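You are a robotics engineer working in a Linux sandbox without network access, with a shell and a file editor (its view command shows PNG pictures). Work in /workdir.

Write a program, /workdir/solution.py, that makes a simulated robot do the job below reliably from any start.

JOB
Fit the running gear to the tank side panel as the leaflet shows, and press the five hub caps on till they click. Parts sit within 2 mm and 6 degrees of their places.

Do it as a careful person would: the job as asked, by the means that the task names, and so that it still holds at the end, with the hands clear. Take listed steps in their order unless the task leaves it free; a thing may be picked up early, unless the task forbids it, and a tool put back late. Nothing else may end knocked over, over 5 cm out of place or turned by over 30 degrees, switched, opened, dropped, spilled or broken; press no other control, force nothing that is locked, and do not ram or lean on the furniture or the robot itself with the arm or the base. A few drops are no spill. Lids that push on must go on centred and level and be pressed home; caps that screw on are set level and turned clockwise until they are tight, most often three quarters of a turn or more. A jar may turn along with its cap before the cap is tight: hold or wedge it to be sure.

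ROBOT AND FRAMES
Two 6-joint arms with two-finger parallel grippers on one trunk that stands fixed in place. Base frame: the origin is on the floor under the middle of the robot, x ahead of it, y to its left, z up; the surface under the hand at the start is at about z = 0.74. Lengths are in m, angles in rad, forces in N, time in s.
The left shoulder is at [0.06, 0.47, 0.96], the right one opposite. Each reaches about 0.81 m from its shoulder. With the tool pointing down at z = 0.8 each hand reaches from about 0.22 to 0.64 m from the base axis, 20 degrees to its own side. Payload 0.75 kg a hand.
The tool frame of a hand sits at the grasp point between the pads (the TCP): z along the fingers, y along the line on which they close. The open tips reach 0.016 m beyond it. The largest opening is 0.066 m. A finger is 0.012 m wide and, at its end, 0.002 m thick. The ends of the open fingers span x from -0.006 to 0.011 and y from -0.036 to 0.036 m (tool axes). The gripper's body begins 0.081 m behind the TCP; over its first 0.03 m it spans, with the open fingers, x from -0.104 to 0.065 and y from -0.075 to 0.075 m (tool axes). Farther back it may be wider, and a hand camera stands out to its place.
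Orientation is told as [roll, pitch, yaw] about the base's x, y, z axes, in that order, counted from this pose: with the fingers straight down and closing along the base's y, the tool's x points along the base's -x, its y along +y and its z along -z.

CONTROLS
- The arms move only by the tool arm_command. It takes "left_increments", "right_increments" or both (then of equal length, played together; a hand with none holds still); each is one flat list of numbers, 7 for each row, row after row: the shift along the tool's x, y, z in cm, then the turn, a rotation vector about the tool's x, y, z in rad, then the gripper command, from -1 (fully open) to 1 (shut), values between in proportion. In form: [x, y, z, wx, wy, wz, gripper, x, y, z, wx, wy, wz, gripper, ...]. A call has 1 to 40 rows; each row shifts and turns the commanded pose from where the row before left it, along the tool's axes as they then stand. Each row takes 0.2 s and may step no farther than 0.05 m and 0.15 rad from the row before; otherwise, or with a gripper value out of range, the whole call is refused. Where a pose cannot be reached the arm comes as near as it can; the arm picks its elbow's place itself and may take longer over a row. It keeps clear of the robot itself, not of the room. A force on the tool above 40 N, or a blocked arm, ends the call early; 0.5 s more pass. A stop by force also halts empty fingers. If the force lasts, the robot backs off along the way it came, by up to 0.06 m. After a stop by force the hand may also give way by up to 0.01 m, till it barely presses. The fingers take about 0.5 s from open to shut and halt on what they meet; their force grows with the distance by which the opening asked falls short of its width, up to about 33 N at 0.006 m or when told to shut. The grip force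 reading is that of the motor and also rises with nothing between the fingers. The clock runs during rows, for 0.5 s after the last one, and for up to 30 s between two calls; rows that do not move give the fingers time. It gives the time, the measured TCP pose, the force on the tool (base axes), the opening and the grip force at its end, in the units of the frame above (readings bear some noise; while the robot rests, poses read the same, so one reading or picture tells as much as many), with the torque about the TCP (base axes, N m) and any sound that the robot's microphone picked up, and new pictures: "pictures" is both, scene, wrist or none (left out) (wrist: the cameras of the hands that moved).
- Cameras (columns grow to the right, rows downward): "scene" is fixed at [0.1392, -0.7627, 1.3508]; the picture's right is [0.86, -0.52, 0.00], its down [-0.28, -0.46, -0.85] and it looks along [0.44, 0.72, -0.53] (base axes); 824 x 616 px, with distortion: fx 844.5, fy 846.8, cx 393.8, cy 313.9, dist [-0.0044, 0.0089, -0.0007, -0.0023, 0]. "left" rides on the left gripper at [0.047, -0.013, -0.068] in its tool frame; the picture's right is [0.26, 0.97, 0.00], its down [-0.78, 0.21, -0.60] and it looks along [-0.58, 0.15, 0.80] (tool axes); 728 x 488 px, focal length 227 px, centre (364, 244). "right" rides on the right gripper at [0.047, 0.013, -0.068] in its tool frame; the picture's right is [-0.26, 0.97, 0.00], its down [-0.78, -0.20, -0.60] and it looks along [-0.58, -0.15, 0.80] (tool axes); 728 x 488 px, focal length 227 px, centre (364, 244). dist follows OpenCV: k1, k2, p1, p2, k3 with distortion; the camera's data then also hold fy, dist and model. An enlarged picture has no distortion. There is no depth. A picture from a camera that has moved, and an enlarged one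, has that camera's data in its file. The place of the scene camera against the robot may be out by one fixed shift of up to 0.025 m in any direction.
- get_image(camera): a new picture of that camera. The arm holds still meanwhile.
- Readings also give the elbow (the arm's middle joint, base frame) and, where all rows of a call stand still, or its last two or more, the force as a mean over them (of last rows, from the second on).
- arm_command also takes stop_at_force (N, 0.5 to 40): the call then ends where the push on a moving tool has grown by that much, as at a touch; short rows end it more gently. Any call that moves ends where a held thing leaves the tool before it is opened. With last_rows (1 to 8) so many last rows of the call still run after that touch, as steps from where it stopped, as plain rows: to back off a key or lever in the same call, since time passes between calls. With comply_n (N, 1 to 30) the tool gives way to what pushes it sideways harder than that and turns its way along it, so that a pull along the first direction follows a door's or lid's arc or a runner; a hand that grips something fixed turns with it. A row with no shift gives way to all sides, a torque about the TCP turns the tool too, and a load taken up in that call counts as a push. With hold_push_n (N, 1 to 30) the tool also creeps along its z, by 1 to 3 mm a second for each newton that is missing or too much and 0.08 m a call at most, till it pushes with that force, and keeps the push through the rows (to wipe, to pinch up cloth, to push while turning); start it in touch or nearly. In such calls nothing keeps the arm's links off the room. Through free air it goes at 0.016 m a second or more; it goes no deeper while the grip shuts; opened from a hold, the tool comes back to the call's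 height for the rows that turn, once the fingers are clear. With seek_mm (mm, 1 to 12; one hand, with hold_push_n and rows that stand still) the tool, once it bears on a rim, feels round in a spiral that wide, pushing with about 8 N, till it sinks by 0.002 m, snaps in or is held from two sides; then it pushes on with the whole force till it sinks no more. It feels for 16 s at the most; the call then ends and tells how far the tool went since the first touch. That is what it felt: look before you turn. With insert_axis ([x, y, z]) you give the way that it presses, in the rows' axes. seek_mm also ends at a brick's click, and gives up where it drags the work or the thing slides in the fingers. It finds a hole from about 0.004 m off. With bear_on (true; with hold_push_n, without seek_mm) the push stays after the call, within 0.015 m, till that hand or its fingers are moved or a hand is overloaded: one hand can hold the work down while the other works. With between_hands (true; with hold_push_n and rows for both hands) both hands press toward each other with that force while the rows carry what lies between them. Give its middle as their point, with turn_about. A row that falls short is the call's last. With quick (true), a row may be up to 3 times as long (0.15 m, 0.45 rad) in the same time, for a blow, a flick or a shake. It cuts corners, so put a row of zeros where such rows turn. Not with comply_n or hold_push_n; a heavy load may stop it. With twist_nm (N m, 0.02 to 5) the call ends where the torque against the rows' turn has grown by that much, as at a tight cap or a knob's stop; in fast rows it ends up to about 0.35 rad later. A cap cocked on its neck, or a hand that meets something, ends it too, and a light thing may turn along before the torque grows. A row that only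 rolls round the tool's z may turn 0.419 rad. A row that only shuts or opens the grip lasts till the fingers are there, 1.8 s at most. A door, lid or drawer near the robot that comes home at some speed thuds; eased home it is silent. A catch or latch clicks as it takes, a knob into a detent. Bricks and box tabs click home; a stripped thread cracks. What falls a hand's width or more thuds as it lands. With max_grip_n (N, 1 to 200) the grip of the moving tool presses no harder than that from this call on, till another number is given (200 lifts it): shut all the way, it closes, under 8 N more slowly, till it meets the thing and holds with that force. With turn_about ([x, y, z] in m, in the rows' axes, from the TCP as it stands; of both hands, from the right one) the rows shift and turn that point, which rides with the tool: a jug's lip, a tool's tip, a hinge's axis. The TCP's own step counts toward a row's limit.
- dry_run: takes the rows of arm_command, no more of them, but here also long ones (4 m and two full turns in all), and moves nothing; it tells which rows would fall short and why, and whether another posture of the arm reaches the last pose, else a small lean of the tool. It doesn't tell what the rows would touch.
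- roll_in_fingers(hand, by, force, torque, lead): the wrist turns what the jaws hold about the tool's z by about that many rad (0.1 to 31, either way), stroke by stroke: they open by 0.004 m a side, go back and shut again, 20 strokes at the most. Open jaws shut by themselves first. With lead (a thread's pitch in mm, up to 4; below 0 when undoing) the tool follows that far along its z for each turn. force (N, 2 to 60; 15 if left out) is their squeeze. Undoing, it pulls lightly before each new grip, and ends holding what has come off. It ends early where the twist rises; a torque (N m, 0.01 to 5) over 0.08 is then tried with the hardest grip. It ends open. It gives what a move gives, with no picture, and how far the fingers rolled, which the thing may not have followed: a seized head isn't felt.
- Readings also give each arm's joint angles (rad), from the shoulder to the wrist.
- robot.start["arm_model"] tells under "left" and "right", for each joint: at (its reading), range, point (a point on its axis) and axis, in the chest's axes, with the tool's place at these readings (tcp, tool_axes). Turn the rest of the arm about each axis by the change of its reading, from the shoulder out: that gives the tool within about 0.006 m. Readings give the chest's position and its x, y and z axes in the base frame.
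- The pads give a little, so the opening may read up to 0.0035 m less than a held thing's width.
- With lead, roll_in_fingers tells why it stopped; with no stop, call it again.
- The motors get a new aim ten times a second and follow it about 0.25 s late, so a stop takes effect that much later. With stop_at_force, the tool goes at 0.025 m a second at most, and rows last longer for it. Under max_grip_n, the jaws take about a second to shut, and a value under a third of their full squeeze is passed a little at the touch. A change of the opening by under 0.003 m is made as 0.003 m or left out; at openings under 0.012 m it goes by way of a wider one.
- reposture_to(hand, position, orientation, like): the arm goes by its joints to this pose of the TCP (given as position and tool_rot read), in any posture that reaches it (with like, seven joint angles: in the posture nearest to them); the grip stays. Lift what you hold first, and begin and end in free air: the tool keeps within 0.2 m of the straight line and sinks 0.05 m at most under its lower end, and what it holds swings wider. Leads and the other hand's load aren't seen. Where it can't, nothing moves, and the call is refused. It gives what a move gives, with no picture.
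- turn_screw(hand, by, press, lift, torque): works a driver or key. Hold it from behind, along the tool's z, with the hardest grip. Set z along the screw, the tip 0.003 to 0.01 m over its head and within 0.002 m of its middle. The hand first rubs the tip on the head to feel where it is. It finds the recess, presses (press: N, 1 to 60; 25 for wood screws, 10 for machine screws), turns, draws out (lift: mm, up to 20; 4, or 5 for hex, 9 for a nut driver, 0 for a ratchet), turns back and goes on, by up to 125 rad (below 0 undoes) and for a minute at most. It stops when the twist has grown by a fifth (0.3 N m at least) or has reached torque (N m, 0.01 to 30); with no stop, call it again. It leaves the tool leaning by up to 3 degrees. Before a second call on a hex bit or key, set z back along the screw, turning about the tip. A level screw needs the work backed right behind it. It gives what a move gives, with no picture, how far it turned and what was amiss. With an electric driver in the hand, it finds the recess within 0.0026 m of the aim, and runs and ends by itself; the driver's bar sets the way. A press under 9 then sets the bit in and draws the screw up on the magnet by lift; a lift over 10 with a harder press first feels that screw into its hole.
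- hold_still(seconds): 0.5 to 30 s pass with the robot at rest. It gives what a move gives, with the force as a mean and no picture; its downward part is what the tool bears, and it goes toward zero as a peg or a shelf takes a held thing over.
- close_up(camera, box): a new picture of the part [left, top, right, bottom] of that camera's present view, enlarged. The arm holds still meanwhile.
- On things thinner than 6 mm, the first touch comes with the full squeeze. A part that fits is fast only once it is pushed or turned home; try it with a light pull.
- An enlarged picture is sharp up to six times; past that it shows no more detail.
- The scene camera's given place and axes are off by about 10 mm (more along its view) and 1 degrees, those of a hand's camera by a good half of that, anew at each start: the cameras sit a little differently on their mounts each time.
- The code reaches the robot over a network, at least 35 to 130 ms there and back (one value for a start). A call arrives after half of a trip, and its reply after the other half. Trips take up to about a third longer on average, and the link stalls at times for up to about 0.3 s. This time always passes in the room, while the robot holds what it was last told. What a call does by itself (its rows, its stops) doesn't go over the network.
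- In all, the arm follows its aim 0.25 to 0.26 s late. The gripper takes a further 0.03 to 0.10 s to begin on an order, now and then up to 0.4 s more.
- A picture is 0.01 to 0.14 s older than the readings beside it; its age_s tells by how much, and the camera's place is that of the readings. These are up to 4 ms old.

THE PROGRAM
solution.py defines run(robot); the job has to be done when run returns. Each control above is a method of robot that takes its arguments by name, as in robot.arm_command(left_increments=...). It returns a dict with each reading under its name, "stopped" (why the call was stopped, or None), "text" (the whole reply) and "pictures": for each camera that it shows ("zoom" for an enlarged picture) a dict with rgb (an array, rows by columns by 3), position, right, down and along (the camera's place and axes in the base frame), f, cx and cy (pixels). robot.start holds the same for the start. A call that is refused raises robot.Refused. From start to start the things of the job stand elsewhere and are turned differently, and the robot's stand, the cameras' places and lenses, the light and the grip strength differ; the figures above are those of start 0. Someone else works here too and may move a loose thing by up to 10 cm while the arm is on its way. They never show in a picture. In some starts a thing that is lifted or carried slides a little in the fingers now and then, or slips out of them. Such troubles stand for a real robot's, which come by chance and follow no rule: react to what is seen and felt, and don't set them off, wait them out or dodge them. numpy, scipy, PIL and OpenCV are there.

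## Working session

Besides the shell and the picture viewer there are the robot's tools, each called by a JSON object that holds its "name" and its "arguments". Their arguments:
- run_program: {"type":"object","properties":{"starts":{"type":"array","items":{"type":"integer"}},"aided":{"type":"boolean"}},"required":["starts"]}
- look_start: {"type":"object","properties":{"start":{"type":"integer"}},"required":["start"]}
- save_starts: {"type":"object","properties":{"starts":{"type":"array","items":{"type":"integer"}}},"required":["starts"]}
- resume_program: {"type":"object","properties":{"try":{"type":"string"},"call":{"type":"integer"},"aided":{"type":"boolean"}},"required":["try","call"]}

Start 0 reads:
time_s: 0.0
left_position: [0.335, 0.1107, 1.0293]
left_tool_rot: [0.014, 0.009, -0.004]
left_contact_force: [-0.6, 0.6, 0.2]
left_wrist_torque: [-0.05, 0.02, -0.03]
left_width: 0.0661
left_finger_force: 0.1
left_joint angles: [0.918, 0.339, 0.0, 1.213, 0.0, 1.607, 0.913]
left_elbow: [0.155, 0.346, 1.223]
right_position: [0.3835, -0.1617, 0.956]
right_tool_rot: [-0.01, 0.012, 0.003]
right_contact_force: [-0.4, 0.5, 0.2]
right_wrist_torque: [0.02, 0.05, -0.02]
right_width: 0.0661
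right_finger_force: 0.0
right_joint angles: [0.761, 0.346, 0.0, 1.449, 0.002, 1.365, 0.756]
right_elbow: [0.1743, -0.3612, 1.2218]
chest position: [0.0001, -0.0001, 0.9601]
chest axes: [[1.0, 0.0, 0.0], [0.0, 1.0, 0.0], [0.0, 0.0, 1.0]]
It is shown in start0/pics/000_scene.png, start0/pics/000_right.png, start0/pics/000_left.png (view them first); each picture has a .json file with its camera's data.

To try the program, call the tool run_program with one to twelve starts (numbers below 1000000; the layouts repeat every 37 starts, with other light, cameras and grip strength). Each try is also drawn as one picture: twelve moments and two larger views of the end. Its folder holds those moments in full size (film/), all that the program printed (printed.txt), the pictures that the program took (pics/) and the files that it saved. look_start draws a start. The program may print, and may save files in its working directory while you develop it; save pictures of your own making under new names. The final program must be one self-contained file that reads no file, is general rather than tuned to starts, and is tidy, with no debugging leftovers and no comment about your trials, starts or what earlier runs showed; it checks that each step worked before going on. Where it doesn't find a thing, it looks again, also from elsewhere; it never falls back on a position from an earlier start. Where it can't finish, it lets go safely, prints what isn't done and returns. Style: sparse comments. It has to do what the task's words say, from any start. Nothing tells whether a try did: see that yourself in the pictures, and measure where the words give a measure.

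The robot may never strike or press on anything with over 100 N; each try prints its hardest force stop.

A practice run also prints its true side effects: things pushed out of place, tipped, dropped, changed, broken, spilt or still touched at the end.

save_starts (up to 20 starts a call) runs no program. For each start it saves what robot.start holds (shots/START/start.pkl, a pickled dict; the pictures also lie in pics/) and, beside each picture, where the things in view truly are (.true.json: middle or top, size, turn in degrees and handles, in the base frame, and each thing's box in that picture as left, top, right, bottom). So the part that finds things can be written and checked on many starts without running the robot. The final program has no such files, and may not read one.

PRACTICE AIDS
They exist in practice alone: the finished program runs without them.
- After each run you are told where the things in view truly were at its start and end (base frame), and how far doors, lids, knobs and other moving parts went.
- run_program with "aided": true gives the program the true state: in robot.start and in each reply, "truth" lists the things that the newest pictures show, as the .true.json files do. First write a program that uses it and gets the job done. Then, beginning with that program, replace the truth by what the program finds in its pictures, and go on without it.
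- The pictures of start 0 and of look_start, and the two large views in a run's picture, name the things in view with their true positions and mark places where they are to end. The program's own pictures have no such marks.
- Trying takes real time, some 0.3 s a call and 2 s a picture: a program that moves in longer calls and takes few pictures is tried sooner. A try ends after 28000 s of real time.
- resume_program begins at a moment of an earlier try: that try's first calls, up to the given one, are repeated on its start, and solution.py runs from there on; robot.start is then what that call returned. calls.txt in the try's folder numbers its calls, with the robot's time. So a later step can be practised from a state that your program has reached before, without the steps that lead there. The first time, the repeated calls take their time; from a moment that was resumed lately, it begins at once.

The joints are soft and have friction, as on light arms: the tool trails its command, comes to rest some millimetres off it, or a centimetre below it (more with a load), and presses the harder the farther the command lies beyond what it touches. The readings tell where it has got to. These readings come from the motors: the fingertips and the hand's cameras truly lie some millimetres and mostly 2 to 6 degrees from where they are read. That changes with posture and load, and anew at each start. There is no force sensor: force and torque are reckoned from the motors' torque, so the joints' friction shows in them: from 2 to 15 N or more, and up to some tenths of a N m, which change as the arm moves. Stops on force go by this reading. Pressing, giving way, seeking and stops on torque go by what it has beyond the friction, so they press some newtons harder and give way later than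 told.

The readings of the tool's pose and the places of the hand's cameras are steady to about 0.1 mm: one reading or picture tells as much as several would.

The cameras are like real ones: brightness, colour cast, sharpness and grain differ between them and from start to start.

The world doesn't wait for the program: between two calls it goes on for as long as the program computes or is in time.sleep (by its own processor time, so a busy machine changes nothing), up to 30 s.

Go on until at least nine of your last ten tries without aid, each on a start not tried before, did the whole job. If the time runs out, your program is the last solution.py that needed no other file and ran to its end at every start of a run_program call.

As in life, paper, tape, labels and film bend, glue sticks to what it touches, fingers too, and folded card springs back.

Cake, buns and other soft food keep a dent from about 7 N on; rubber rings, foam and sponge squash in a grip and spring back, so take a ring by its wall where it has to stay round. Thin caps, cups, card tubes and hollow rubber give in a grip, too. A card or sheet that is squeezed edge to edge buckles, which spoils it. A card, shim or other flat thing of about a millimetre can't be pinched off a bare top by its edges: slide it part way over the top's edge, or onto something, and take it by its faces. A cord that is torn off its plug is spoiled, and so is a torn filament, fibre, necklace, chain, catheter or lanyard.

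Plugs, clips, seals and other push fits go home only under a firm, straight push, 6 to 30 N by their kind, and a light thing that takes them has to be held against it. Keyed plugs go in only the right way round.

```bash
cd /workdir; ls -laR . | head -50; nproc; free -g; python3 -c "import cv2, numpy, scipy; print(cv2.__version__, numpy.__version__, scipy.__version__)"; cat start0/pics/*.json
```

```text
.:
total 16
drwxr-xr-x  4 agent agent 4096 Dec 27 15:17 .
drwxr-xr-x 22 root  root  4096 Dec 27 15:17 ..
drwxr-xr-x  2 agent agent 4096 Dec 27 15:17 pics
drwxr-xr-x  3 agent agent 4096 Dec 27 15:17 start0

./pics:
total 8
drwxr-xr-x 2 agent agent 4096 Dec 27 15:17 .
drwxr-xr-x 4 agent agent 4096 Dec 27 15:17 ..

./start0:
total 12
drwxr-xr-x 3 agent agent 4096 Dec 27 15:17 .
drwxr-xr-x 4 agent agent 4096 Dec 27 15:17 ..
drwxr-xr-x 2 agent agent 4096 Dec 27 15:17 pics

./start0/pics:
total 1796
drwxr-xr-x 2 agent agent   4096 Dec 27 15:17 .
drwxr-xr-x 3 agent agent   4096 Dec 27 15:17 ..
-rw-r--r-- 1 agent agent    198 Jan  1  1970 000_left.json
-rw-r--r-- 1 agent agent 479781 Jan  1  1970 000_left.png
-rw-r--r-- 1 agent agent    200 Jan  1  1970 000_right.json
-rw-r--r-- 1 agent agent 493574 Jan  1  1970 000_right.png
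-rw-r--r-- 1 agent agent    277 Jan  1  1970 000_scene.json
-rw-r--r-- 1 agent agent 836470 Jan  1  1970 000_scene.png
2
               total        used        free      shared  buff/cache   available
Mem:               3           0           3           0           0           3
Swap:              0           0           0
4.12.0 2.3.5 1.16.1
{"position": [0.2878, 0.0976, 1.0974], "right": [-0.2513, 0.9678, 0.0133], "down": [0.7819, 0.1949, 0.5922], "along": [0.5705, 0.1593, -0.8057], "f": 227.3, "cx": 364.0, "cy": 244.0, "age_s": 0.039}{"position": [0.3376, -0.1473, 1.0231], "right": [0.2523, 0.9675, -0.0157], "down": [0.7834, -0.1946, 0.5901], "along": [0.568, -0.1612, -0.8071], "f": 227.3, "cx": 364.0, "cy": 244.0, "age_s": 0.024}{"position": [0.1392, -0.7627, 1.3508], "right": [0.8555, -0.5179, 0.0], "down": [-0.276, -0.456, -0.8461], "along": [0.4381, 0.7238, -0.5331], "f": 844.5, "cx": 393.8, "cy": 313.9, "fy": 846.8, "dist": [-0.0044, 0.0089, -0.0007, -0.0023, 0], "model": "radial", "age_s": 0.031}
```

View /workdir/start0/pics/000_scene.png

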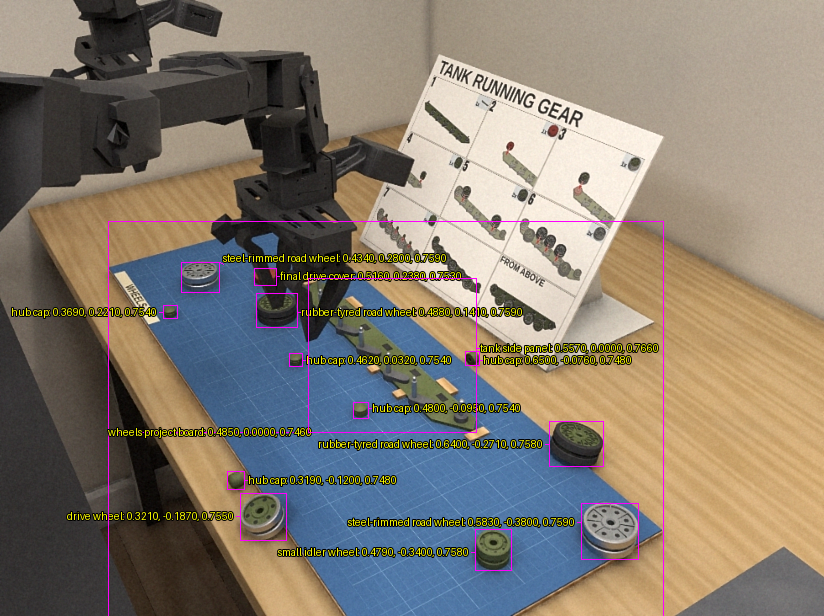

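View /workdir/start0/pics/000_right.png

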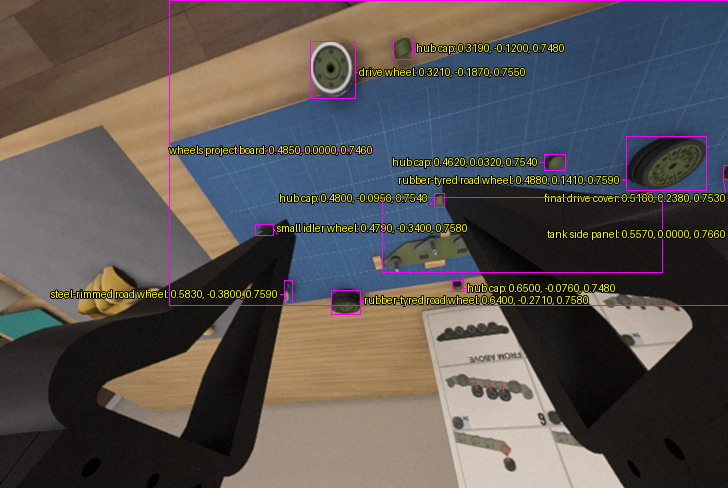

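View /workdir/start0/pics/000_left.png

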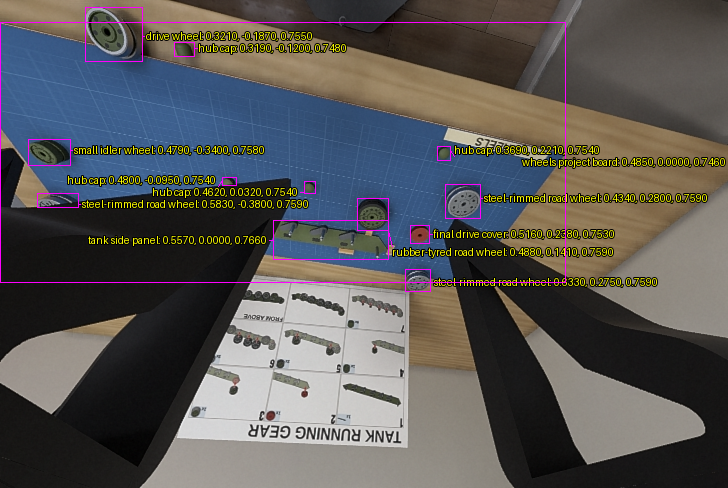

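{"name": "save_starts", "arguments": {"starts": [0,1,2,3,4,5,6,7,8,9,10,11,12,13,14,15,16,17,18,19]}}

```text
shots/0: start.pkl, pics/000_scene.true.json, pics/000_right.true.json, pics/000_left.true.json
shots/1: start.pkl, pics/000_scene.true.json, pics/000_right.true.json, pics/000_left.true.json
shots/2: start.pkl, pics/000_scene.true.json, pics/000_right.true.json, pics/000_left.true.json
shots/3: start.pkl, pics/000_scene.true.json, pics/000_right.true.json, pics/000_left.true.json
shots/4: start.pkl, pics/000_scene.true.json, pics/000_right.true.json, pics/000_left.true.json
shots/5: start.pkl, pics/000_scene.true.json, pics/000_right.true.json, pics/000_left.true.json
shots/6: start.pkl, pics/000_scene.true.json, pics/000_right.true.json, pics/000_left.true.json
shots/7: start.pkl, pics/000_scene.true.json, pics/000_right.true.json, pics/000_left.true.json
shots/8: start.pkl, pics/000_scene.true.json, pics/000_right.true.json, pics/000_left.true.json
shots/9: start.pkl, pics/000_scene.true.json, pics/000_right.true.json, pics/000_left.true.json
shots/10: start.pkl, pics/000_scene.true.json, pics/000_right.true.json, pics/000_left.true.json
shots/11: start.pkl, pics/000_scene.true.json, pics/000_right.true.json, pics/000_left.true.json
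shots/12: start.pkl, pics/000_scene.true.json, pics/000_right.true.json, pics/000_left.true.json
shots/13: start.pkl, pics/000_scene.true.json, pics/000_right.true.json, pics/000_left.true.json
shots/14: start.pkl, pics/000_scene.true.json, pics/000_right.true.json, pics/000_left.true.json
shots/15: start.pkl, pics/000_scene.true.json, pics/000_right.true.json, pics/000_left.true.json
shots/16: start.pkl, pics/000_scene.true.json, pics/000_right.true.json, pics/000_left.true.json
shots/17: start.pkl, pics/000_scene.true.json, pics/000_right.true.json, pics/000_left.true.json
shots/18: start.pkl, pics/000_scene.true.json, pics/000_right.true.json, pics/000_left.true.json
shots/19: start.pkl, pics/000_scene.true.json, pics/000_right.true.json, pics/000_left.true.json
```

{"name": "look_start", "arguments": {"start": 1}}

```text
time_s: 0.0
left_position: [0.2764, 0.0855, 1.0501]
left_tool_rot: [0.016, 0.007, -0.003]
left_contact_force: [0.4, 0.3, -0.2]
left_wrist_torque: [-0.01, 0.03, -0.01]
left_width: 0.0659
left_finger_force: 0.1
left_joint angles: [1.059, 0.298, 0.0, 1.203, 0.0, 1.656, 1.054]
left_elbow: [0.131, 0.343, 1.229]
right_position: [0.3124, -0.1652, 1.0514]
right_tool_rot: [-0.012, 0.008, 0.004]
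right_contact_force: [-0.4, -0.5, 0.5]
right_wrist_torque: [-0.02, 0.03, 0.0]
right_width: 0.0659
right_finger_force: 0.1
right_joint angles: [0.88, 0.133, 0.0, 1.431, 0.0, 1.592, 0.876]
right_elbow: [0.1231, -0.3939, 1.2491]
chest position: [-0.0, 0.0, 0.9599]
chest axes: [[1.0, 0.0, 0.0], [0.0, 1.0, 0.0], [0.0, 0.0, 1.0]]
pictures: runs/002_start1/pics/000_scene.png, runs/002_start1/pics/000_right.png, runs/002_start1/pics/000_left.png
```

```bash
cd /workdir; ls -R shots/0 runs; cat shots/0/pics/000_scene.true.json; echo; python3 -c "
import pickle
d=pickle.load(open('shots/0/start.pkl','rb'))
for k,v in d.items():
    if k=='pictures':
        for c,p in v.items(): print(c,{a:(b if a!='rgb' else b.shape) for a,b in p.items()})
    else: print(k,repr(v))
"
```

```text
runs:
002_start1

runs/002_start1:
pics

runs/002_start1/pics:
000_left.json
000_left.png
000_right.json
000_right.png
000_scene.json
000_scene.png

shots/0:
pics
start.pkl

shots/0/pics:
000_left.json
000_left.png
000_left.true.json
000_right.json
000_right.png
000_right.true.json
000_scene.json
000_scene.png
000_scene.true.json
{"time_s": 0.0, "things": [{"name": "rubber-tyred road wheel", "centre": [0.64, -0.271, 0.758], "size": [0.052, 0.052, 0.022], "yaw": -164.0, "tilt": 17, "foot_top_z": [0.738, 0.778], "box": [549, 421, 603, 466]}, {"name": "steel-rimmed road wheel", "centre": [0.633, 0.275, 0.759], "size": [0.05, 0.05, 0.022], "yaw": 97.0, "tilt": 0, "foot_top_z": [0.748, 0.77]}, {"name": "steel-rimmed road wheel", "centre": [0.583, -0.38, 0.759], "size": [0.05, 0.05, 0.022], "yaw": -66.0, "tilt": 0, "foot_top_z": [0.748, 0.77], "box": [581, 503, 638, 559]}, {"name": "steel-rimmed road wheel", "centre": [0.434, 0.28, 0.759], "size": [0.05, 0.05, 0.022], "yaw": -100.0, "tilt": 0, "foot_top_z":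 [0.748, 0.77], "box": [181, 262, 219, 292]}, {"name": "rubber-tyred road wheel", "centre": [0.488, 0.141, 0.759], "size": [0.052, 0.052, 0.022], "yaw": -103.0, "tilt": 0, "foot_top_z": [0.748, 0.77], "box": [256, 293, 297, 327]}, {"name": "final drive cover", "centre": [0.516, 0.238, 0.753], "size": [0.034, 0.034, 0.01], "yaw": -38.0, "tilt": 0, "foot_top_z": [0.748, 0.758], "box": [254, 268, 276, 285]}, {"name": "drive wheel", "centre": [0.321, -0.187, 0.755], "size": [0.04, 0.04, 0.02], "yaw": -77.0, "tilt": 15, "foot_top_z": [0.739, 0.771], "box": [240, 493, 286, 540]}, {"name": "small idler wheel", "centre": [0.479, -0.34, 0.758], "size": [0.031, 0.031, 0.02], "yaw": 18.0, "tilt": 0, "foot_top_z": [0.748, 0.768], "box": [475, 529, 511, 570]}, {"name": "hub cap", "centre": [0.319, -0.12, 0.748], "size": [0.016, 0.016, 0.012], "yaw": 99.0, "tilt": 90, "foot_top_z": [0.738, 0.758], "box": [227, 471, 244, 489]}, {"name": "hub cap", "centre": [0.369, 0.221, 0.754], "size": [0.016, 0.016, 0.012], "yaw": -167.0, "tilt": 0, "foot_top_z": [0.748, 0.76], "box": [163, 305, 177, 318]}, {"name": "hub cap", "centre": [0.65, -0.076, 0.748], "size": [0.016, 0.016, 0.012], "yaw": 99.0, "tilt": 90, "foot_top_z": [0.738, 0.758], "box": [465, 351, 479, 365]}, {"name": "hub cap", "centre": [0.462, 0.032, 0.754], "size": [0.016, 0.016, 0.012], "yaw": 133.0, "tilt": 0, "foot_top_z": [0.748, 0.76], "box": [289, 353, 302, 366]}, {"name": "hub cap", "centre": [0.48, -0.095, 0.754], "size": [0.016, 0.016, 0.012], "yaw": -19.0, "tilt": 0, "foot_top_z": [0.748, 0.76], "box": [353, 402, 368, 418]}, {"name": "wheels project board", "centre": [0.485, 0.0, 0.746], "size": [0.8, 0.3, 0.013], "yaw": -90.0, "tilt": 0, "foot_top_z": [0.74, 0.753], "box": [108, 221, 663, 638]}, {"name": "tank side panel",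 "centre": [0.557, 0.0, 0.766], "size": [0.38, 0.047, 0.037], "yaw": -90.0, "tilt": 0, "foot_top_z": [0.748, 0.785], "box": [308, 278, 476, 432]}]}
stopped None
text 'time_s: 0.0\nleft_position: [0.335, 0.1107, 1.0293]\nleft_tool_rot: [0.014, 0.009, -0.004]\nleft_contact_force: [-0.6, 0.6, 0.2]\nleft_wrist_torque: [-0.05, 0.02, -0.03]\nleft_width: 0.0661\nleft_finger_force: 0.1\nleft_joint angles: [0.918, 0.339, 0.0, 1.213, 0.0, 1.607, 0.913]\nleft_elbow: [0.155, 0.346, 1.223]\nright_position: [0.3835, -0.1617, 0.956]\nright_tool_rot: [-0.01, 0.012, 0.003]\nright_contact_force: [-0.4, 0.5, 0.2]\nright_wrist_torque: [0.02, 0.05, -0.02]\nright_width: 0.0661\nright_finger_force: 0.0\nright_joint angles: [0.761, 0.346, 0.0, 1.449, 0.002, 1.365, 0.756]\nright_elbow: [0.1743, -0.3612, 1.2218]\nchest position: [0.0001, -0.0001, 0.9601]\nchest axes: [[1.0, 0.0, 0.0], [0.0, 1.0, 0.0], [0.0, 0.0, 1.0]]'
time_s 0.0
left_position [0.335, 0.1107, 1.0293]
left_tool_rot [0.014, 0.009, -0.004]
left_contact_force [-0.6, 0.6, 0.2]
left_wrist_torque [-0.05, 0.02, -0.03]
left_width 0.0661
left_finger_force 0.1
left_joint angles [0.918, 0.339, 0.0, 1.213, 0.0, 1.607, 0.913]
left_elbow [0.155, 0.346, 1.223]
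right_position [0.3835, -0.1617, 0.956]
right_tool_rot [-0.01, 0.012, 0.003]
right_contact_force [-0.4, 0.5, 0.2]
right_wrist_torque [0.02, 0.05, -0.02]
right_width 0.0661
right_finger_force 0.0
right_joint angles [0.761, 0.346, 0.0, 1.449, 0.002, 1.365, 0.756]
right_elbow [0.1743, -0.3612, 1.2218]
chest position [0.0001, -0.0001, 0.9601]
chest axes [[1.0, 0.0, 0.0], [0.0, 1.0, 0.0], [0.0, 0.0, 1.0]]
scene {'position': array([ 0.1392, -0.7627,  1.3508]), 'right': array([ 0.8555, -0.5179,  0.    ]), 'down': array([-0.276 , -0.456 , -0.8461]), 'along': array([ 0.4381,  0.7238, -0.5331]), 'f': 844.5, 'cx': 393.8, 'cy': 313.9, 'fy': 846.8, 'dist': array([-0.0044,  0.0089, -0.0007, -0.0023,  0.    ]), 'model': 'radial', 'age_s': 0.031, 'rgb': (616, 824, 3)}
right {'position': array([ 0.3376, -0.1473,  1.0231]), 'right': array([ 0.2523,  0.9675, -0.0157]), 'down': array([ 0.7834, -0.1946,  0.5901]), 'along': array([ 0.568 , -0.1612, -0.8071]), 'f': 227.3, 'cx': 364.0, 'cy': 244.0, 'age_s': 0.024, 'rgb': (488, 728, 3)}
left {'position': array([0.2878, 0.0976, 1.0974]), 'right': array([-0.2513,  0.9678,  0.0133]), 'down': array([0.7819, 0.1949, 0.5922]), 'along': array([ 0.5705,  0.1593, -0.8057]), 'f': 227.3, 'cx': 364.0, 'cy': 244.0, 'age_s': 0.039, 'rgb': (488, 728, 3)}
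arm_model {'left': {'at': [0.91735, 0.33824, 0.0, 1.21318, -0.00017, 1.60692, 0.91211], 'range': [[-3.05433, 3.05433], [-1.81514, 1.22173], [0.0, 0.0], [0.03491, 3.10669], [-3.05433, 3.05433], [-1.8326, 2.19911], [-3.05433, 3.05433]], 'point': [[0.06, 0.47, -0.0481], [0.06, 0.47, 0.0], [0.06, 0.47, 0.0], [0.1547, 0.3463, 0.2632], [0.2763, 0.1876, 0.2671], [0.3371, 0.1082, 0.269], [0.336, 0.1096, 0.1643]], 'axis': [[0.0, 0.0, -1.0], [0.7939, 0.608, 0.0], [0.0, 0.0, 0.0], [0.7939, 0.608, 0.0], [-0.6079, 0.7938, -0.0194], [0.7939, 0.608, 0.0002], [0.01, -0.0135, 0.9999]], 'slides': [False, False, False, False, False, False, False], 'tcp': [0.3351, 0.1109, 0.0693], 'tool_axes': [[-0.9999, 0.0043, 0.0093], [0.0044, 0.9999, 0.0134], [-0.0092, 0.0135, -0.9999]]}, 'right': {'at': [0.76096, 0.34558, 0.0, 1.44793, 0.00087, 1.36502, 0.75608], 'range': [[-3.05433, 3.05433], [-1.81514, 1.22173], [0.0, 0.0], [0.03491, 3.10669], [-3.05433, 3.05433], [-1.8326, 2.19911], [-3.05433, 3.05433]], 'point': [[0.06, -0.47, -0.048], [0.06, -0.47, 0.0], [0.06, -0.47, 0.0], [0.1741, -0.3613, 0.2621], [0.3154, -0.2268, 0.2179], [0.386, -0.1595, 0.1959], [0.3847, -0.1606, 0.0911]], 'axis': [[0.0, 0.0, 1.0], [-0.6897, 0.7241, 0.0], [0.0, 0.0, 0.0], [-0.6897, 0.7241, 0.0], [0.7063, 0.6727, -0.2208], [-0.6895, 0.7243, 0.0009], [-0.0128, -0.011, -0.9999]], 'slides': [False, False, False, False, False, False, False], 'tcp': [0.3835, -0.1617, -0.0039], 'tool_axes': [[-0.9999, -0.0039, 0.012], [-0.004, 0.9999, -0.0109], [-0.012, -0.011, -0.9999]]}}
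```

View /workdir/runs/002_start1/pics/000_scene.png

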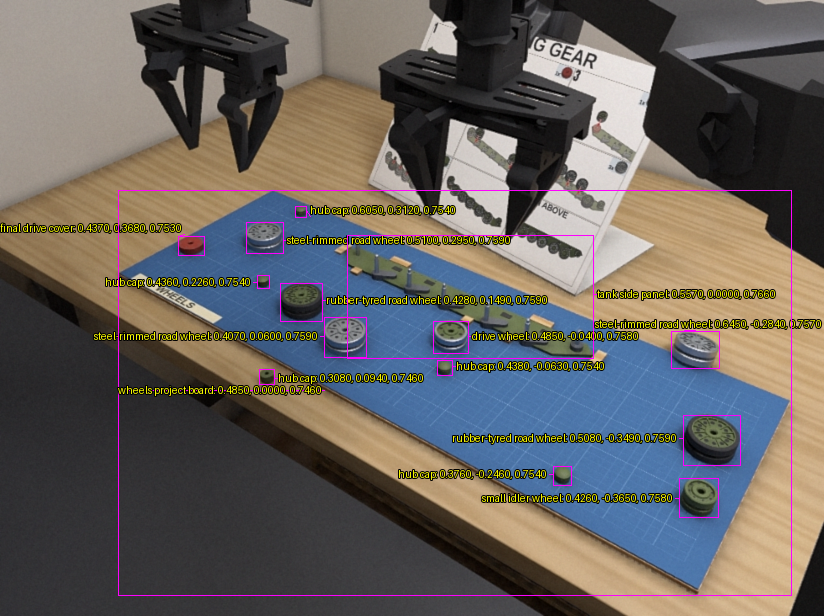

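{"name": "save_starts", "arguments": {"starts": [20,21,22,23,24,25,26,27,28,29,30,31,32,33,34,35,36]}}

```text
shots/20: start.pkl, pics/000_scene.true.json, pics/000_right.true.json, pics/000_left.true.json
shots/21: start.pkl, pics/000_scene.true.json, pics/000_right.true.json, pics/000_left.true.json
shots/22: start.pkl, pics/000_scene.true.json, pics/000_right.true.json, pics/000_left.true.json
shots/23: start.pkl, pics/000_scene.true.json, pics/000_right.true.json, pics/000_left.true.json
shots/24: start.pkl, pics/000_scene.true.json, pics/000_right.true.json, pics/000_left.true.json
shots/25: start.pkl, pics/000_scene.true.json, pics/000_right.true.json, pics/000_left.true.json
shots/26: start.pkl, pics/000_scene.true.json, pics/000_right.true.json, pics/000_left.true.json
shots/27: start.pkl, pics/000_scene.true.json, pics/000_right.true.json, pics/000_left.true.json
shots/28: start.pkl, pics/000_scene.true.json, pics/000_right.true.json, pics/000_left.true.json
shots/29: start.pkl, pics/000_scene.true.json, pics/000_right.true.json, pics/000_left.true.json
shots/30: start.pkl, pics/000_scene.true.json, pics/000_right.true.json, pics/000_left.true.json
shots/31: start.pkl, pics/000_scene.true.json, pics/000_right.true.json, pics/000_left.true.json
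shots/32: start.pkl, pics/000_scene.true.json, pics/000_right.true.json, pics/000_left.true.json
shots/33: start.pkl, pics/000_scene.true.json, pics/000_right.true.json, pics/000_left.true.json
shots/34: start.pkl, pics/000_scene.true.json, pics/000_right.true.json, pics/000_left.true.json
shots/35: start.pkl, pics/000_scene.true.json, pics/000_right.true.json, pics/000_left.true.json
shots/36: start.pkl, pics/000_scene.true.json, pics/000_right.true.json, pics/000_left.true.json
```

```bash
cd /workdir; mkdir -p dev; cat > dev/tab.py <<'E'
import json,pickle,numpy as np
for s in range(37):
    things={}
    d=pickle.load(open(f'shots/{s}/start.pkl','rb'))
    t=json.load(open(f'shots/{s}/pics/000_scene.true.json'))['things']
    print('---',s,'cam',d['pictures']['scene']['position'],d['pictures']['scene']['f'],d['pictures']['scene']['rgb'].shape,'L',d['left_position'],'R',d['right_position'], d['pictures']['left']['f'], d['pictures']['left']['rgb'].shape, len(t))
    for x in t:
        if x['tilt']>0 or 'panel' in x['name'] or 'board' in x['name'] or x['foot_top_z'][0]<0.745 or x['name'] not in ('rubber-tyred road wheel','steel-rimmed road wheel','final drive cover','drive wheel','small idler wheel','hub cap'):
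            print('   ',x['name'],x['centre'],x['size'],x['yaw'],x['tilt'],x['foot_top_z'])
E
python3 dev/tab.py
```

```text
--- 0 cam [ 0.1392 -0.7627  1.3508] 844.5 (616, 824, 3) L [0.335, 0.1107, 1.0293] R [0.3835, -0.1617, 0.956] 227.3 (488, 728, 3) 15
    rubber-tyred road wheel [0.64, -0.271, 0.758] [0.052, 0.052, 0.022] -164.0 17 [0.738, 0.778]
    drive wheel [0.321, -0.187, 0.755] [0.04, 0.04, 0.02] -77.0 15 [0.739, 0.771]
    hub cap [0.319, -0.12, 0.748] [0.016, 0.016, 0.012] 99.0 90 [0.738, 0.758]
    hub cap [0.65, -0.076, 0.748] [0.016, 0.016, 0.012] 99.0 90 [0.738, 0.758]
    wheels project board [0.485, 0.0, 0.746] [0.8, 0.3, 0.013] -90.0 0 [0.74, 0.753]
    tank side panel [0.557, 0.0, 0.766] [0.38, 0.047, 0.037] -90.0 0 [0.748, 0.785]
--- 1 cam [-0.1414 -0.4248  1.3674] 771.0 (616, 824, 3) L [0.2764, 0.0855, 1.0501] R [0.3124, -0.1652, 1.0514] 227.3 (488, 728, 3) 15
    steel-rimmed road wheel [0.645, -0.284, 0.757] [0.05, 0.05, 0.022] 42.0 14 [0.737, 0.776]
    hub cap [0.308, 0.094, 0.746] [0.016, 0.016, 0.012] -98.0 180 [0.74, 0.752]
    wheels project board [0.485, 0.0, 0.746] [0.8, 0.3, 0.013] -90.0 0 [0.74, 0.753]
    tank side panel [0.557, 0.0, 0.766] [0.38, 0.047, 0.037] -90.0 0 [0.748, 0.785]
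--- 2 cam [ 0.2483 -0.6488  1.4539] 783.9 (616, 824, 3) L [0.2755, 0.0863, 1.0532] R [0.3209, -0.1474, 1.0236] 227.3 (488, 728, 3) 15
    rubber-tyred road wheel [0.323, 0.112, 0.756] [0.052, 0.052, 0.022] 83.0 13 [0.739, 0.774]
    drive wheel [0.326, -0.14, 0.756] [0.04, 0.04, 0.02] 166.0 18 [0.739, 0.773]
    wheels project board [0.485, 0.0, 0.746] [0.8, 0.3, 0.013] -90.0 0 [0.74, 0.753]
    tank side panel [0.557, 0.0, 0.766] [0.38, 0.047, 0.037] -90.0 0 [0.748, 0.785]
--- 3 cam [ 0.0707 -0.895   1.1339] 780.0 (616, 824, 3) L [0.3489, 0.0503, 1.0301] R [0.3497, -0.2273, 1.0171] 227.3 (488, 728, 3) 15
    small idler wheel [0.386, -0.5, 0.75] [0.031, 0.031, 0.02] -102.0 0 [0.74, 0.76]
    hub cap [0.273, -0.148, 0.746] [0.016, 0.016, 0.012] -153.0 0 [0.74, 0.752]
    wheels project board [0.435, -0.05, 0.746] [0.8, 0.3, 0.013] -90.0 0 [0.74, 0.753]
    tank side panel [0.508, -0.05, 0.766] [0.38, 0.047, 0.037] -90.0 0 [0.748, 0.785]
--- 4 cam [-0.4927 -0.7266  2.167 ] 844.5 (616, 824, 3) L [0.3242, 0.1397, 1.0546] R [0.4012, -0.2445, 1.0243] 227.3 (488, 728, 3) 16
    steel-rimmed road wheel [0.401, -0.495, 0.751] [0.05, 0.05, 0.022] -88.0 0 [0.74, 0.762]
    steel-rimmed road wheel [0.476, 0.357, 0.757] [0.05, 0.05, 0.022] -134.0 16 [0.737, 0.778]
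    small idler wheel [0.537, -0.458, 0.755] [0.031, 0.031, 0.02] 114.0 24 [0.738, 0.773]
    hub cap [0.275, -0.08, 0.746] [0.016, 0.016, 0.012] -122.0 0 [0.74, 0.752]
    wheels project board [0.435, -0.05, 0.746] [0.8, 0.3, 0.013] -90.0 0 [0.74, 0.753]
    tank side panel [0.507, -0.05, 0.766] [0.38, 0.047, 0.037] -90.0 0 [0.748, 0.785]
    wheels leaflet [0.741, -0.128, 0.873] [0.42, 0.193, 0.265] -101.0 0 [0.74, 1.005]
--- 5 cam [ 0.0612 -0.9247  1.0598] 844.5 (616, 824, 3) L [0.2804, 0.0689, 1.051] R [0.4035, -0.2654, 0.9945] 227.3 (488, 728, 3) 16
    rubber-tyred road wheel [0.43, -0.504, 0.751] [0.052, 0.052, 0.022] 161.0 0 [0.74, 0.762]
    hub cap [0.593, -0.1, 0.749] [0.016, 0.016, 0.012] 122.0 37 [0.738, 0.761]
    hub cap [0.609, -0.162, 0.746] [0.016, 0.016, 0.012] -171.0 180 [0.74, 0.752]
    wheels project board [0.435, -0.05, 0.746] [0.8, 0.3, 0.013] -90.0 0 [0.74, 0.753]
    tank side panel [0.507, -0.05, 0.766] [0.38, 0.047, 0.037] -90.0 0 [0.748, 0.785]
    wheels leaflet [0.752, -0.046, 0.873] [0.42, 0.193, 0.265] -89.0 0 [0.74, 1.005]
--- 6 cam [ 0.374  -0.6493  1.3792] 695.2 (616, 824, 3) L [0.4112, 0.3242, 1.0722] R [0.3507, -0.0369, 1.0132] 227.3 (488, 728, 3) 15
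    wheels project board [0.535, 0.1, 0.746] [0.8, 0.3, 0.013] -90.0 0 [0.74, 0.753]
    tank side panel [0.607, 0.1, 0.766] [0.38, 0.047, 0.037] -90.0 0 [0.748, 0.785]
--- 7 cam [ 0.1081 -0.6913  1.3466] 844.5 (616, 824, 3) L [0.3536, 0.222, 1.022] R [0.3347, -0.1117, 1.0467] 227.3 (488, 728, 3) 16
    steel-rimmed road wheel [0.598, 0.268, 0.756] [0.05, 0.05, 0.022] -3.0 13 [0.74, 0.773]
    final drive cover [0.513, 0.406, 0.751] [0.034, 0.034, 0.01] 33.0 23 [0.737, 0.765]
    wheels project board [0.435, 0.0, 0.746] [0.8, 0.3, 0.013] -90.0 0 [0.74, 0.753]
    tank side panel [0.507, 0.0, 0.766] [0.38, 0.047, 0.037] -90.0 0 [0.748, 0.785]
    wheels leaflet [0.728, -0.096, 0.873] [0.42, 0.193, 0.265] -93.0 0 [0.74, 1.005]
--- 8 cam [ 0.1084 -0.8155  1.1345] 832.2 (616, 824, 3) L [0.3083, 0.1726, 1.0842] R [0.3256, -0.1348, 1.0015] 227.3 (488, 728, 3) 15
    rubber-tyred road wheel [0.491, -0.4, 0.751] [0.052, 0.052, 0.022] -19.0 0 [0.74, 0.762]
    rubber-tyred road wheel [0.318, 0.232, 0.756] [0.052, 0.052, 0.022] -154.0 11 [0.738, 0.773]
    hub cap [0.306, -0.158, 0.746] [0.016, 0.016, 0.012] 26.0 180 [0.74, 0.752]
    wheels project board [0.485, 0.05, 0.746] [0.8, 0.3, 0.013] -90.0 0 [0.74, 0.753]
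    tank side panel [0.557, 0.05, 0.766] [0.38, 0.047, 0.037] -90.0 0 [0.748, 0.785]
--- 9 cam [ 0.2726 -0.8945  1.1587] 772.6 (616, 824, 3) L [0.3488, 0.0488, 1.0009] R [0.3437, -0.2371, 1.0249] 227.3 (488, 728, 3) 15
    rubber-tyred road wheel [0.497, -0.456, 0.758] [0.052, 0.052, 0.022] -97.0 16 [0.739, 0.776]
    wheels project board [0.535, -0.05, 0.746] [0.8, 0.3, 0.013] -90.0 0 [0.74, 0.753]
    tank side panel [0.607, -0.05, 0.766] [0.38, 0.047, 0.037] -90.0 0 [0.748, 0.785]
--- 10 cam [ 0.1828 -0.7351  1.374 ] 761.6 (616, 824, 3) L [0.3467, 0.0643, 1.0091] R [0.3047, -0.1794, 1.0713] 227.3 (488, 728, 3) 15
    steel-rimmed road wheel [0.648, -0.348, 0.756] [0.05, 0.05, 0.022] -113.0 13 [0.738, 0.775]
    final drive cover [0.326, 0.051, 0.75] [0.034, 0.034, 0.01] -31.0 19 [0.738, 0.762]
    hub cap [0.323, -0.188, 0.746] [0.016, 0.016, 0.012] -6.0 0 [0.74, 0.752]
    wheels project board [0.485, -0.05, 0.746] [0.8, 0.3, 0.013] -90.0 0 [0.74, 0.753]
    tank side panel [0.557, -0.05, 0.766] [0.38, 0.047, 0.037] -90.0 0 [0.748, 0.785]
--- 11 cam [ 0.1369 -0.4589  1.5572] 739.1 (616, 824, 3) L [0.4183, 0.2357, 1.0099] R [0.2785, -0.0762, 1.0842] 227.3 (488, 728, 3) 15
    steel-rimmed road wheel [0.381, 0.173, 0.758] [0.05, 0.05, 0.022] -115.0 19 [0.737, 0.779]
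    wheels project board [0.535, 0.05, 0.746] [0.8, 0.3, 0.013] -90.0 0 [0.74, 0.753]
    tank side panel [0.607, 0.05, 0.766] [0.38, 0.047, 0.037] -90.0 0 [0.748, 0.785]
--- 12 cam [ 0.0202 -0.7801  1.1692] 779.6 (616, 824, 3) L [0.3755, 0.1823, 1.014] R [0.2689, -0.1048, 1.067] 227.3 (488, 728, 3) 15
    steel-rimmed road wheel [0.433, 0.364, 0.756] [0.05, 0.05, 0.022] 116.0 12 [0.738, 0.774]
    final drive cover [0.601, 0.352, 0.749] [0.034, 0.034, 0.01] -91.0 15 [0.739, 0.759]
    hub cap [0.601, 0.087, 0.748] [0.016, 0.016, 0.012] -76.0 90 [0.738, 0.758]
    wheels project board [0.435, -0.05, 0.746] [0.8, 0.3, 0.013] -90.0 0 [0.74, 0.753]
    tank side panel [0.507, -0.05, 0.766] [0.38, 0.047, 0.037] -90.0 0 [0.748, 0.785]
--- 13 cam [ 0.0832 -0.7723  1.1566] 844.5 (616, 824, 3) L [0.3519, 0.3113, 1.053] R [0.3408, -0.088, 1.01] 227.3 (488, 728, 3) 15
    small idler wheel [0.453, -0.388, 0.75] [0.031, 0.031, 0.02] -161.0 0 [0.74, 0.76]
    wheels project board [0.435, 0.05, 0.746] [0.8, 0.3, 0.013] -90.0 0 [0.74, 0.753]
    tank side panel [0.507, 0.05, 0.766] [0.38, 0.047, 0.037] -90.0 0 [0.748, 0.785]
--- 14 cam [0.0386 0.2977 1.6203] 749.6 (616, 824, 3) L [0.3816, 0.1678, 0.9861] R [0.3603, -0.2099, 1.04] 227.3 (488, 728, 3) 16
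    final drive cover [0.588, 0.173, 0.752] [0.034, 0.034, 0.01] 179.0 28 [0.74, 0.765]
    hub cap [0.277, -0.162, 0.749] [0.016, 0.016, 0.012] 59.0 44 [0.738, 0.761]
    hub cap [0.271, 0.151, 0.748] [0.016, 0.016, 0.012] -78.0 90 [0.738, 0.758]
    wheels project board [0.435, -0.05, 0.746] [0.8, 0.3, 0.013] -90.0 0 [0.74, 0.753]
    tank side panel [0.507, -0.05, 0.766] [0.38, 0.047, 0.037] -90.0 0 [0.748, 0.785]
    wheels leaflet [0.744, -0.055, 0.873] [0.42, 0.193, 0.265] -83.0 0 [0.74, 1.005]
--- 15 cam [-0.119  -1.002   1.5078] 844.5 (616, 824, 3) L [0.3414, 0.089, 1.0328] R [0.3696, -0.1937, 1.0309] 227.3 (488, 728, 3) 15
    hub cap [0.615, -0.015, 0.746] [0.016, 0.016, 0.012] -42.0 180 [0.74, 0.752]
    wheels project board [0.435, -0.05, 0.746] [0.8, 0.3, 0.013] -90.0 0 [0.74, 0.753]
    tank side panel [0.507, -0.05, 0.766] [0.38, 0.047, 0.037] -90.0 0 [0.748, 0.785]
--- 16 cam [ 0.1908 -0.7039  1.1831] 793.6 (616, 824, 3) L [0.2643, 0.1174, 1.0843] R [0.3782, -0.1749, 1.0038] 227.3 (488, 728, 3) 15
    rubber-tyred road wheel [0.455, 0.461, 0.757] [0.052, 0.052, 0.022] 118.0 13 [0.738, 0.775]
    hub cap [0.269, 0.181, 0.748] [0.016, 0.016, 0.012] 57.0 90 [0.738, 0.758]
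    wheels project board [0.435, 0.05, 0.746] [0.8, 0.3, 0.013] -90.0 0 [0.74, 0.753]
    tank side panel [0.507, 0.05, 0.766] [0.38, 0.047, 0.037] -90.0 0 [0.748, 0.785]
--- 17 cam [ 0.2345 -0.7429  1.3958] 765.2 (616, 824, 3) L [0.325, 0.1385, 1.018] R [0.3217, -0.1437, 1.0603] 227.3 (488, 728, 3) 15
    steel-rimmed road wheel [0.319, 0.215, 0.756] [0.05, 0.05, 0.022] 148.0 12 [0.738, 0.774]
    wheels project board [0.485, 0.0, 0.746] [0.8, 0.3, 0.013] -90.0 0 [0.74, 0.753]
    tank side panel [0.557, 0.0, 0.766] [0.38, 0.047, 0.037] -90.0 0 [0.748, 0.785]
--- 18 cam [ 0.1624 -0.9433  1.1592] 844.5 (616, 824, 3) L [0.2831, 0.055, 1.0552] R [0.3905, -0.255, 0.9885] 227.3 (488, 728, 3) 16
    steel-rimmed road wheel [0.425, -0.48, 0.751] [0.05, 0.05, 0.022] -48.0 0 [0.74, 0.762]
    hub cap [0.559, 0.098, 0.746] [0.016, 0.016, 0.012] 100.0 180 [0.74, 0.752]
    tank side panel [0.457, -0.05, 0.766] [0.38, 0.047, 0.037] -90.0 0 [0.748, 0.785]
    wheels project board [0.385, -0.05, 0.746] [0.8, 0.3, 0.013] -90.0 0 [0.74, 0.753]
    wheels leaflet [0.688, -0.056, 0.873] [0.42, 0.193, 0.265] -85.0 0 [0.74, 1.005]
--- 19 cam [ 0.3258 -0.8161  1.055 ] 815.5 (616, 824, 3) L [0.3699, 0.1927, 0.9792] R [0.3895, -0.1468, 0.9559] 227.3 (488, 728, 3) 15
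    steel-rimmed road wheel [0.543, -0.353, 0.758] [0.05, 0.05, 0.022] 5.0 19 [0.739, 0.778]
    steel-rimmed road wheel [0.372, 0.215, 0.756] [0.05, 0.05, 0.022] -80.0 13 [0.739, 0.774]
    drive wheel [0.375, -0.096, 0.755] [0.04, 0.04, 0.02] 20.0 17 [0.738, 0.773]
    hub cap [0.371, 0.096, 0.746] [0.016, 0.016, 0.012] -95.0 0 [0.74, 0.752]
    wheels project board [0.535, 0.05, 0.746] [0.8, 0.3, 0.013] -90.0 0 [0.74, 0.753]
    tank side panel [0.607, 0.05, 0.766] [0.38, 0.047, 0.037] -90.0 0 [0.748, 0.785]
--- 20 cam [ 0.2772 -0.6549  1.5058] 717.3 (616, 824, 3) L [0.3411, 0.0868, 0.9812] R [0.3664, -0.1987, 1.0414] 227.3 (488, 728, 3) 16
    rubber-tyred road wheel [0.598, -0.313, 0.756] [0.052, 0.052, 0.022] 78.0 13 [0.739, 0.774]
    hub cap [0.599, 0.068, 0.746] [0.016, 0.016, 0.012] -119.0 0 [0.74, 0.752]
    wheels project board [0.435, 0.0, 0.746] [0.8, 0.3, 0.013] -90.0 0 [0.74, 0.753]
    tank side panel [0.507, 0.0, 0.766] [0.38, 0.047, 0.037] -90.0 0 [0.748, 0.785]
    wheels leaflet [0.757, 0.003, 0.873] [0.42, 0.193, 0.265] -82.0 0 [0.74, 1.005]
--- 21 cam [-0.0136 -0.7917  1.2228] 783.1 (616, 824, 3) L [0.3231, 0.1417, 1.035] R [0.3672, -0.198, 1.0073] 227.3 (488, 728, 3) 15
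    steel-rimmed road wheel [0.535, 0.365, 0.756] [0.05, 0.05, 0.022] 162.0 12 [0.739, 0.773]
    small idler wheel [0.5, -0.458, 0.756] [0.031, 0.031, 0.02] -102.0 25 [0.739, 0.772]
    wheels project board [0.435, -0.05, 0.746] [0.8, 0.3, 0.013] -90.0 0 [0.74, 0.753]
    tank side panel [0.507, -0.05, 0.766] [0.38, 0.047, 0.037] -90.0 0 [0.748, 0.785]
--- 22 cam [ 0.1986 -0.0997  1.7428] 703.3 (616, 824, 3) L [0.2773, 0.0824, 1.0723] R [0.4436, -0.2963, 0.9947] 227.3 (488, 728, 3) 15
    steel-rimmed road wheel [0.482, -0.412, 0.756] [0.05, 0.05, 0.022] 85.0 13 [0.74, 0.773]
    wheels project board [0.485, 0.0, 0.746] [0.8, 0.3, 0.013] -90.0 0 [0.74, 0.753]
    tank side panel [0.557, 0.0, 0.766] [0.38, 0.047, 0.037] -90.0 0 [0.748, 0.785]
--- 23 cam [ 0.0741 -0.0215  1.7369] 761.5 (616, 824, 3) L [0.3475, 0.0582, 1.0371] R [0.471, -0.3646, 1.0103] 227.3 (488, 728, 3) 16
    rubber-tyred road wheel [0.522, -0.466, 0.756] [0.052, 0.052, 0.022] -157.0 11 [0.738, 0.774]
    hub cap [0.645, -0.096, 0.746] [0.016, 0.016, 0.012] 110.0 0 [0.74, 0.752]
    hub cap [0.323, 0.019, 0.746] [0.016, 0.016, 0.012] -138.0 0 [0.74, 0.752]
    wheels project board [0.485, -0.05, 0.746] [0.8, 0.3, 0.013] -90.0 0 [0.74, 0.753]
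    tank side panel [0.557, -0.05, 0.766] [0.38, 0.047, 0.037] -90.0 0 [0.748, 0.785]Traceback (most recent call last):
  File "/workdir/dev/tab.py", line 8, in <module>
    if x['tilt']>0 or 'panel' in x['name'] or 'board' in x['name'] or x['foot_top_z'][0]<0.745 or x['name'] not in ('rubber-tyred road wheel','steel-rimmed road wheel','final drive cover','drive wheel','small idler wheel','hub cap'):
       ~^^^^^^^^
KeyError: 'tilt'
```

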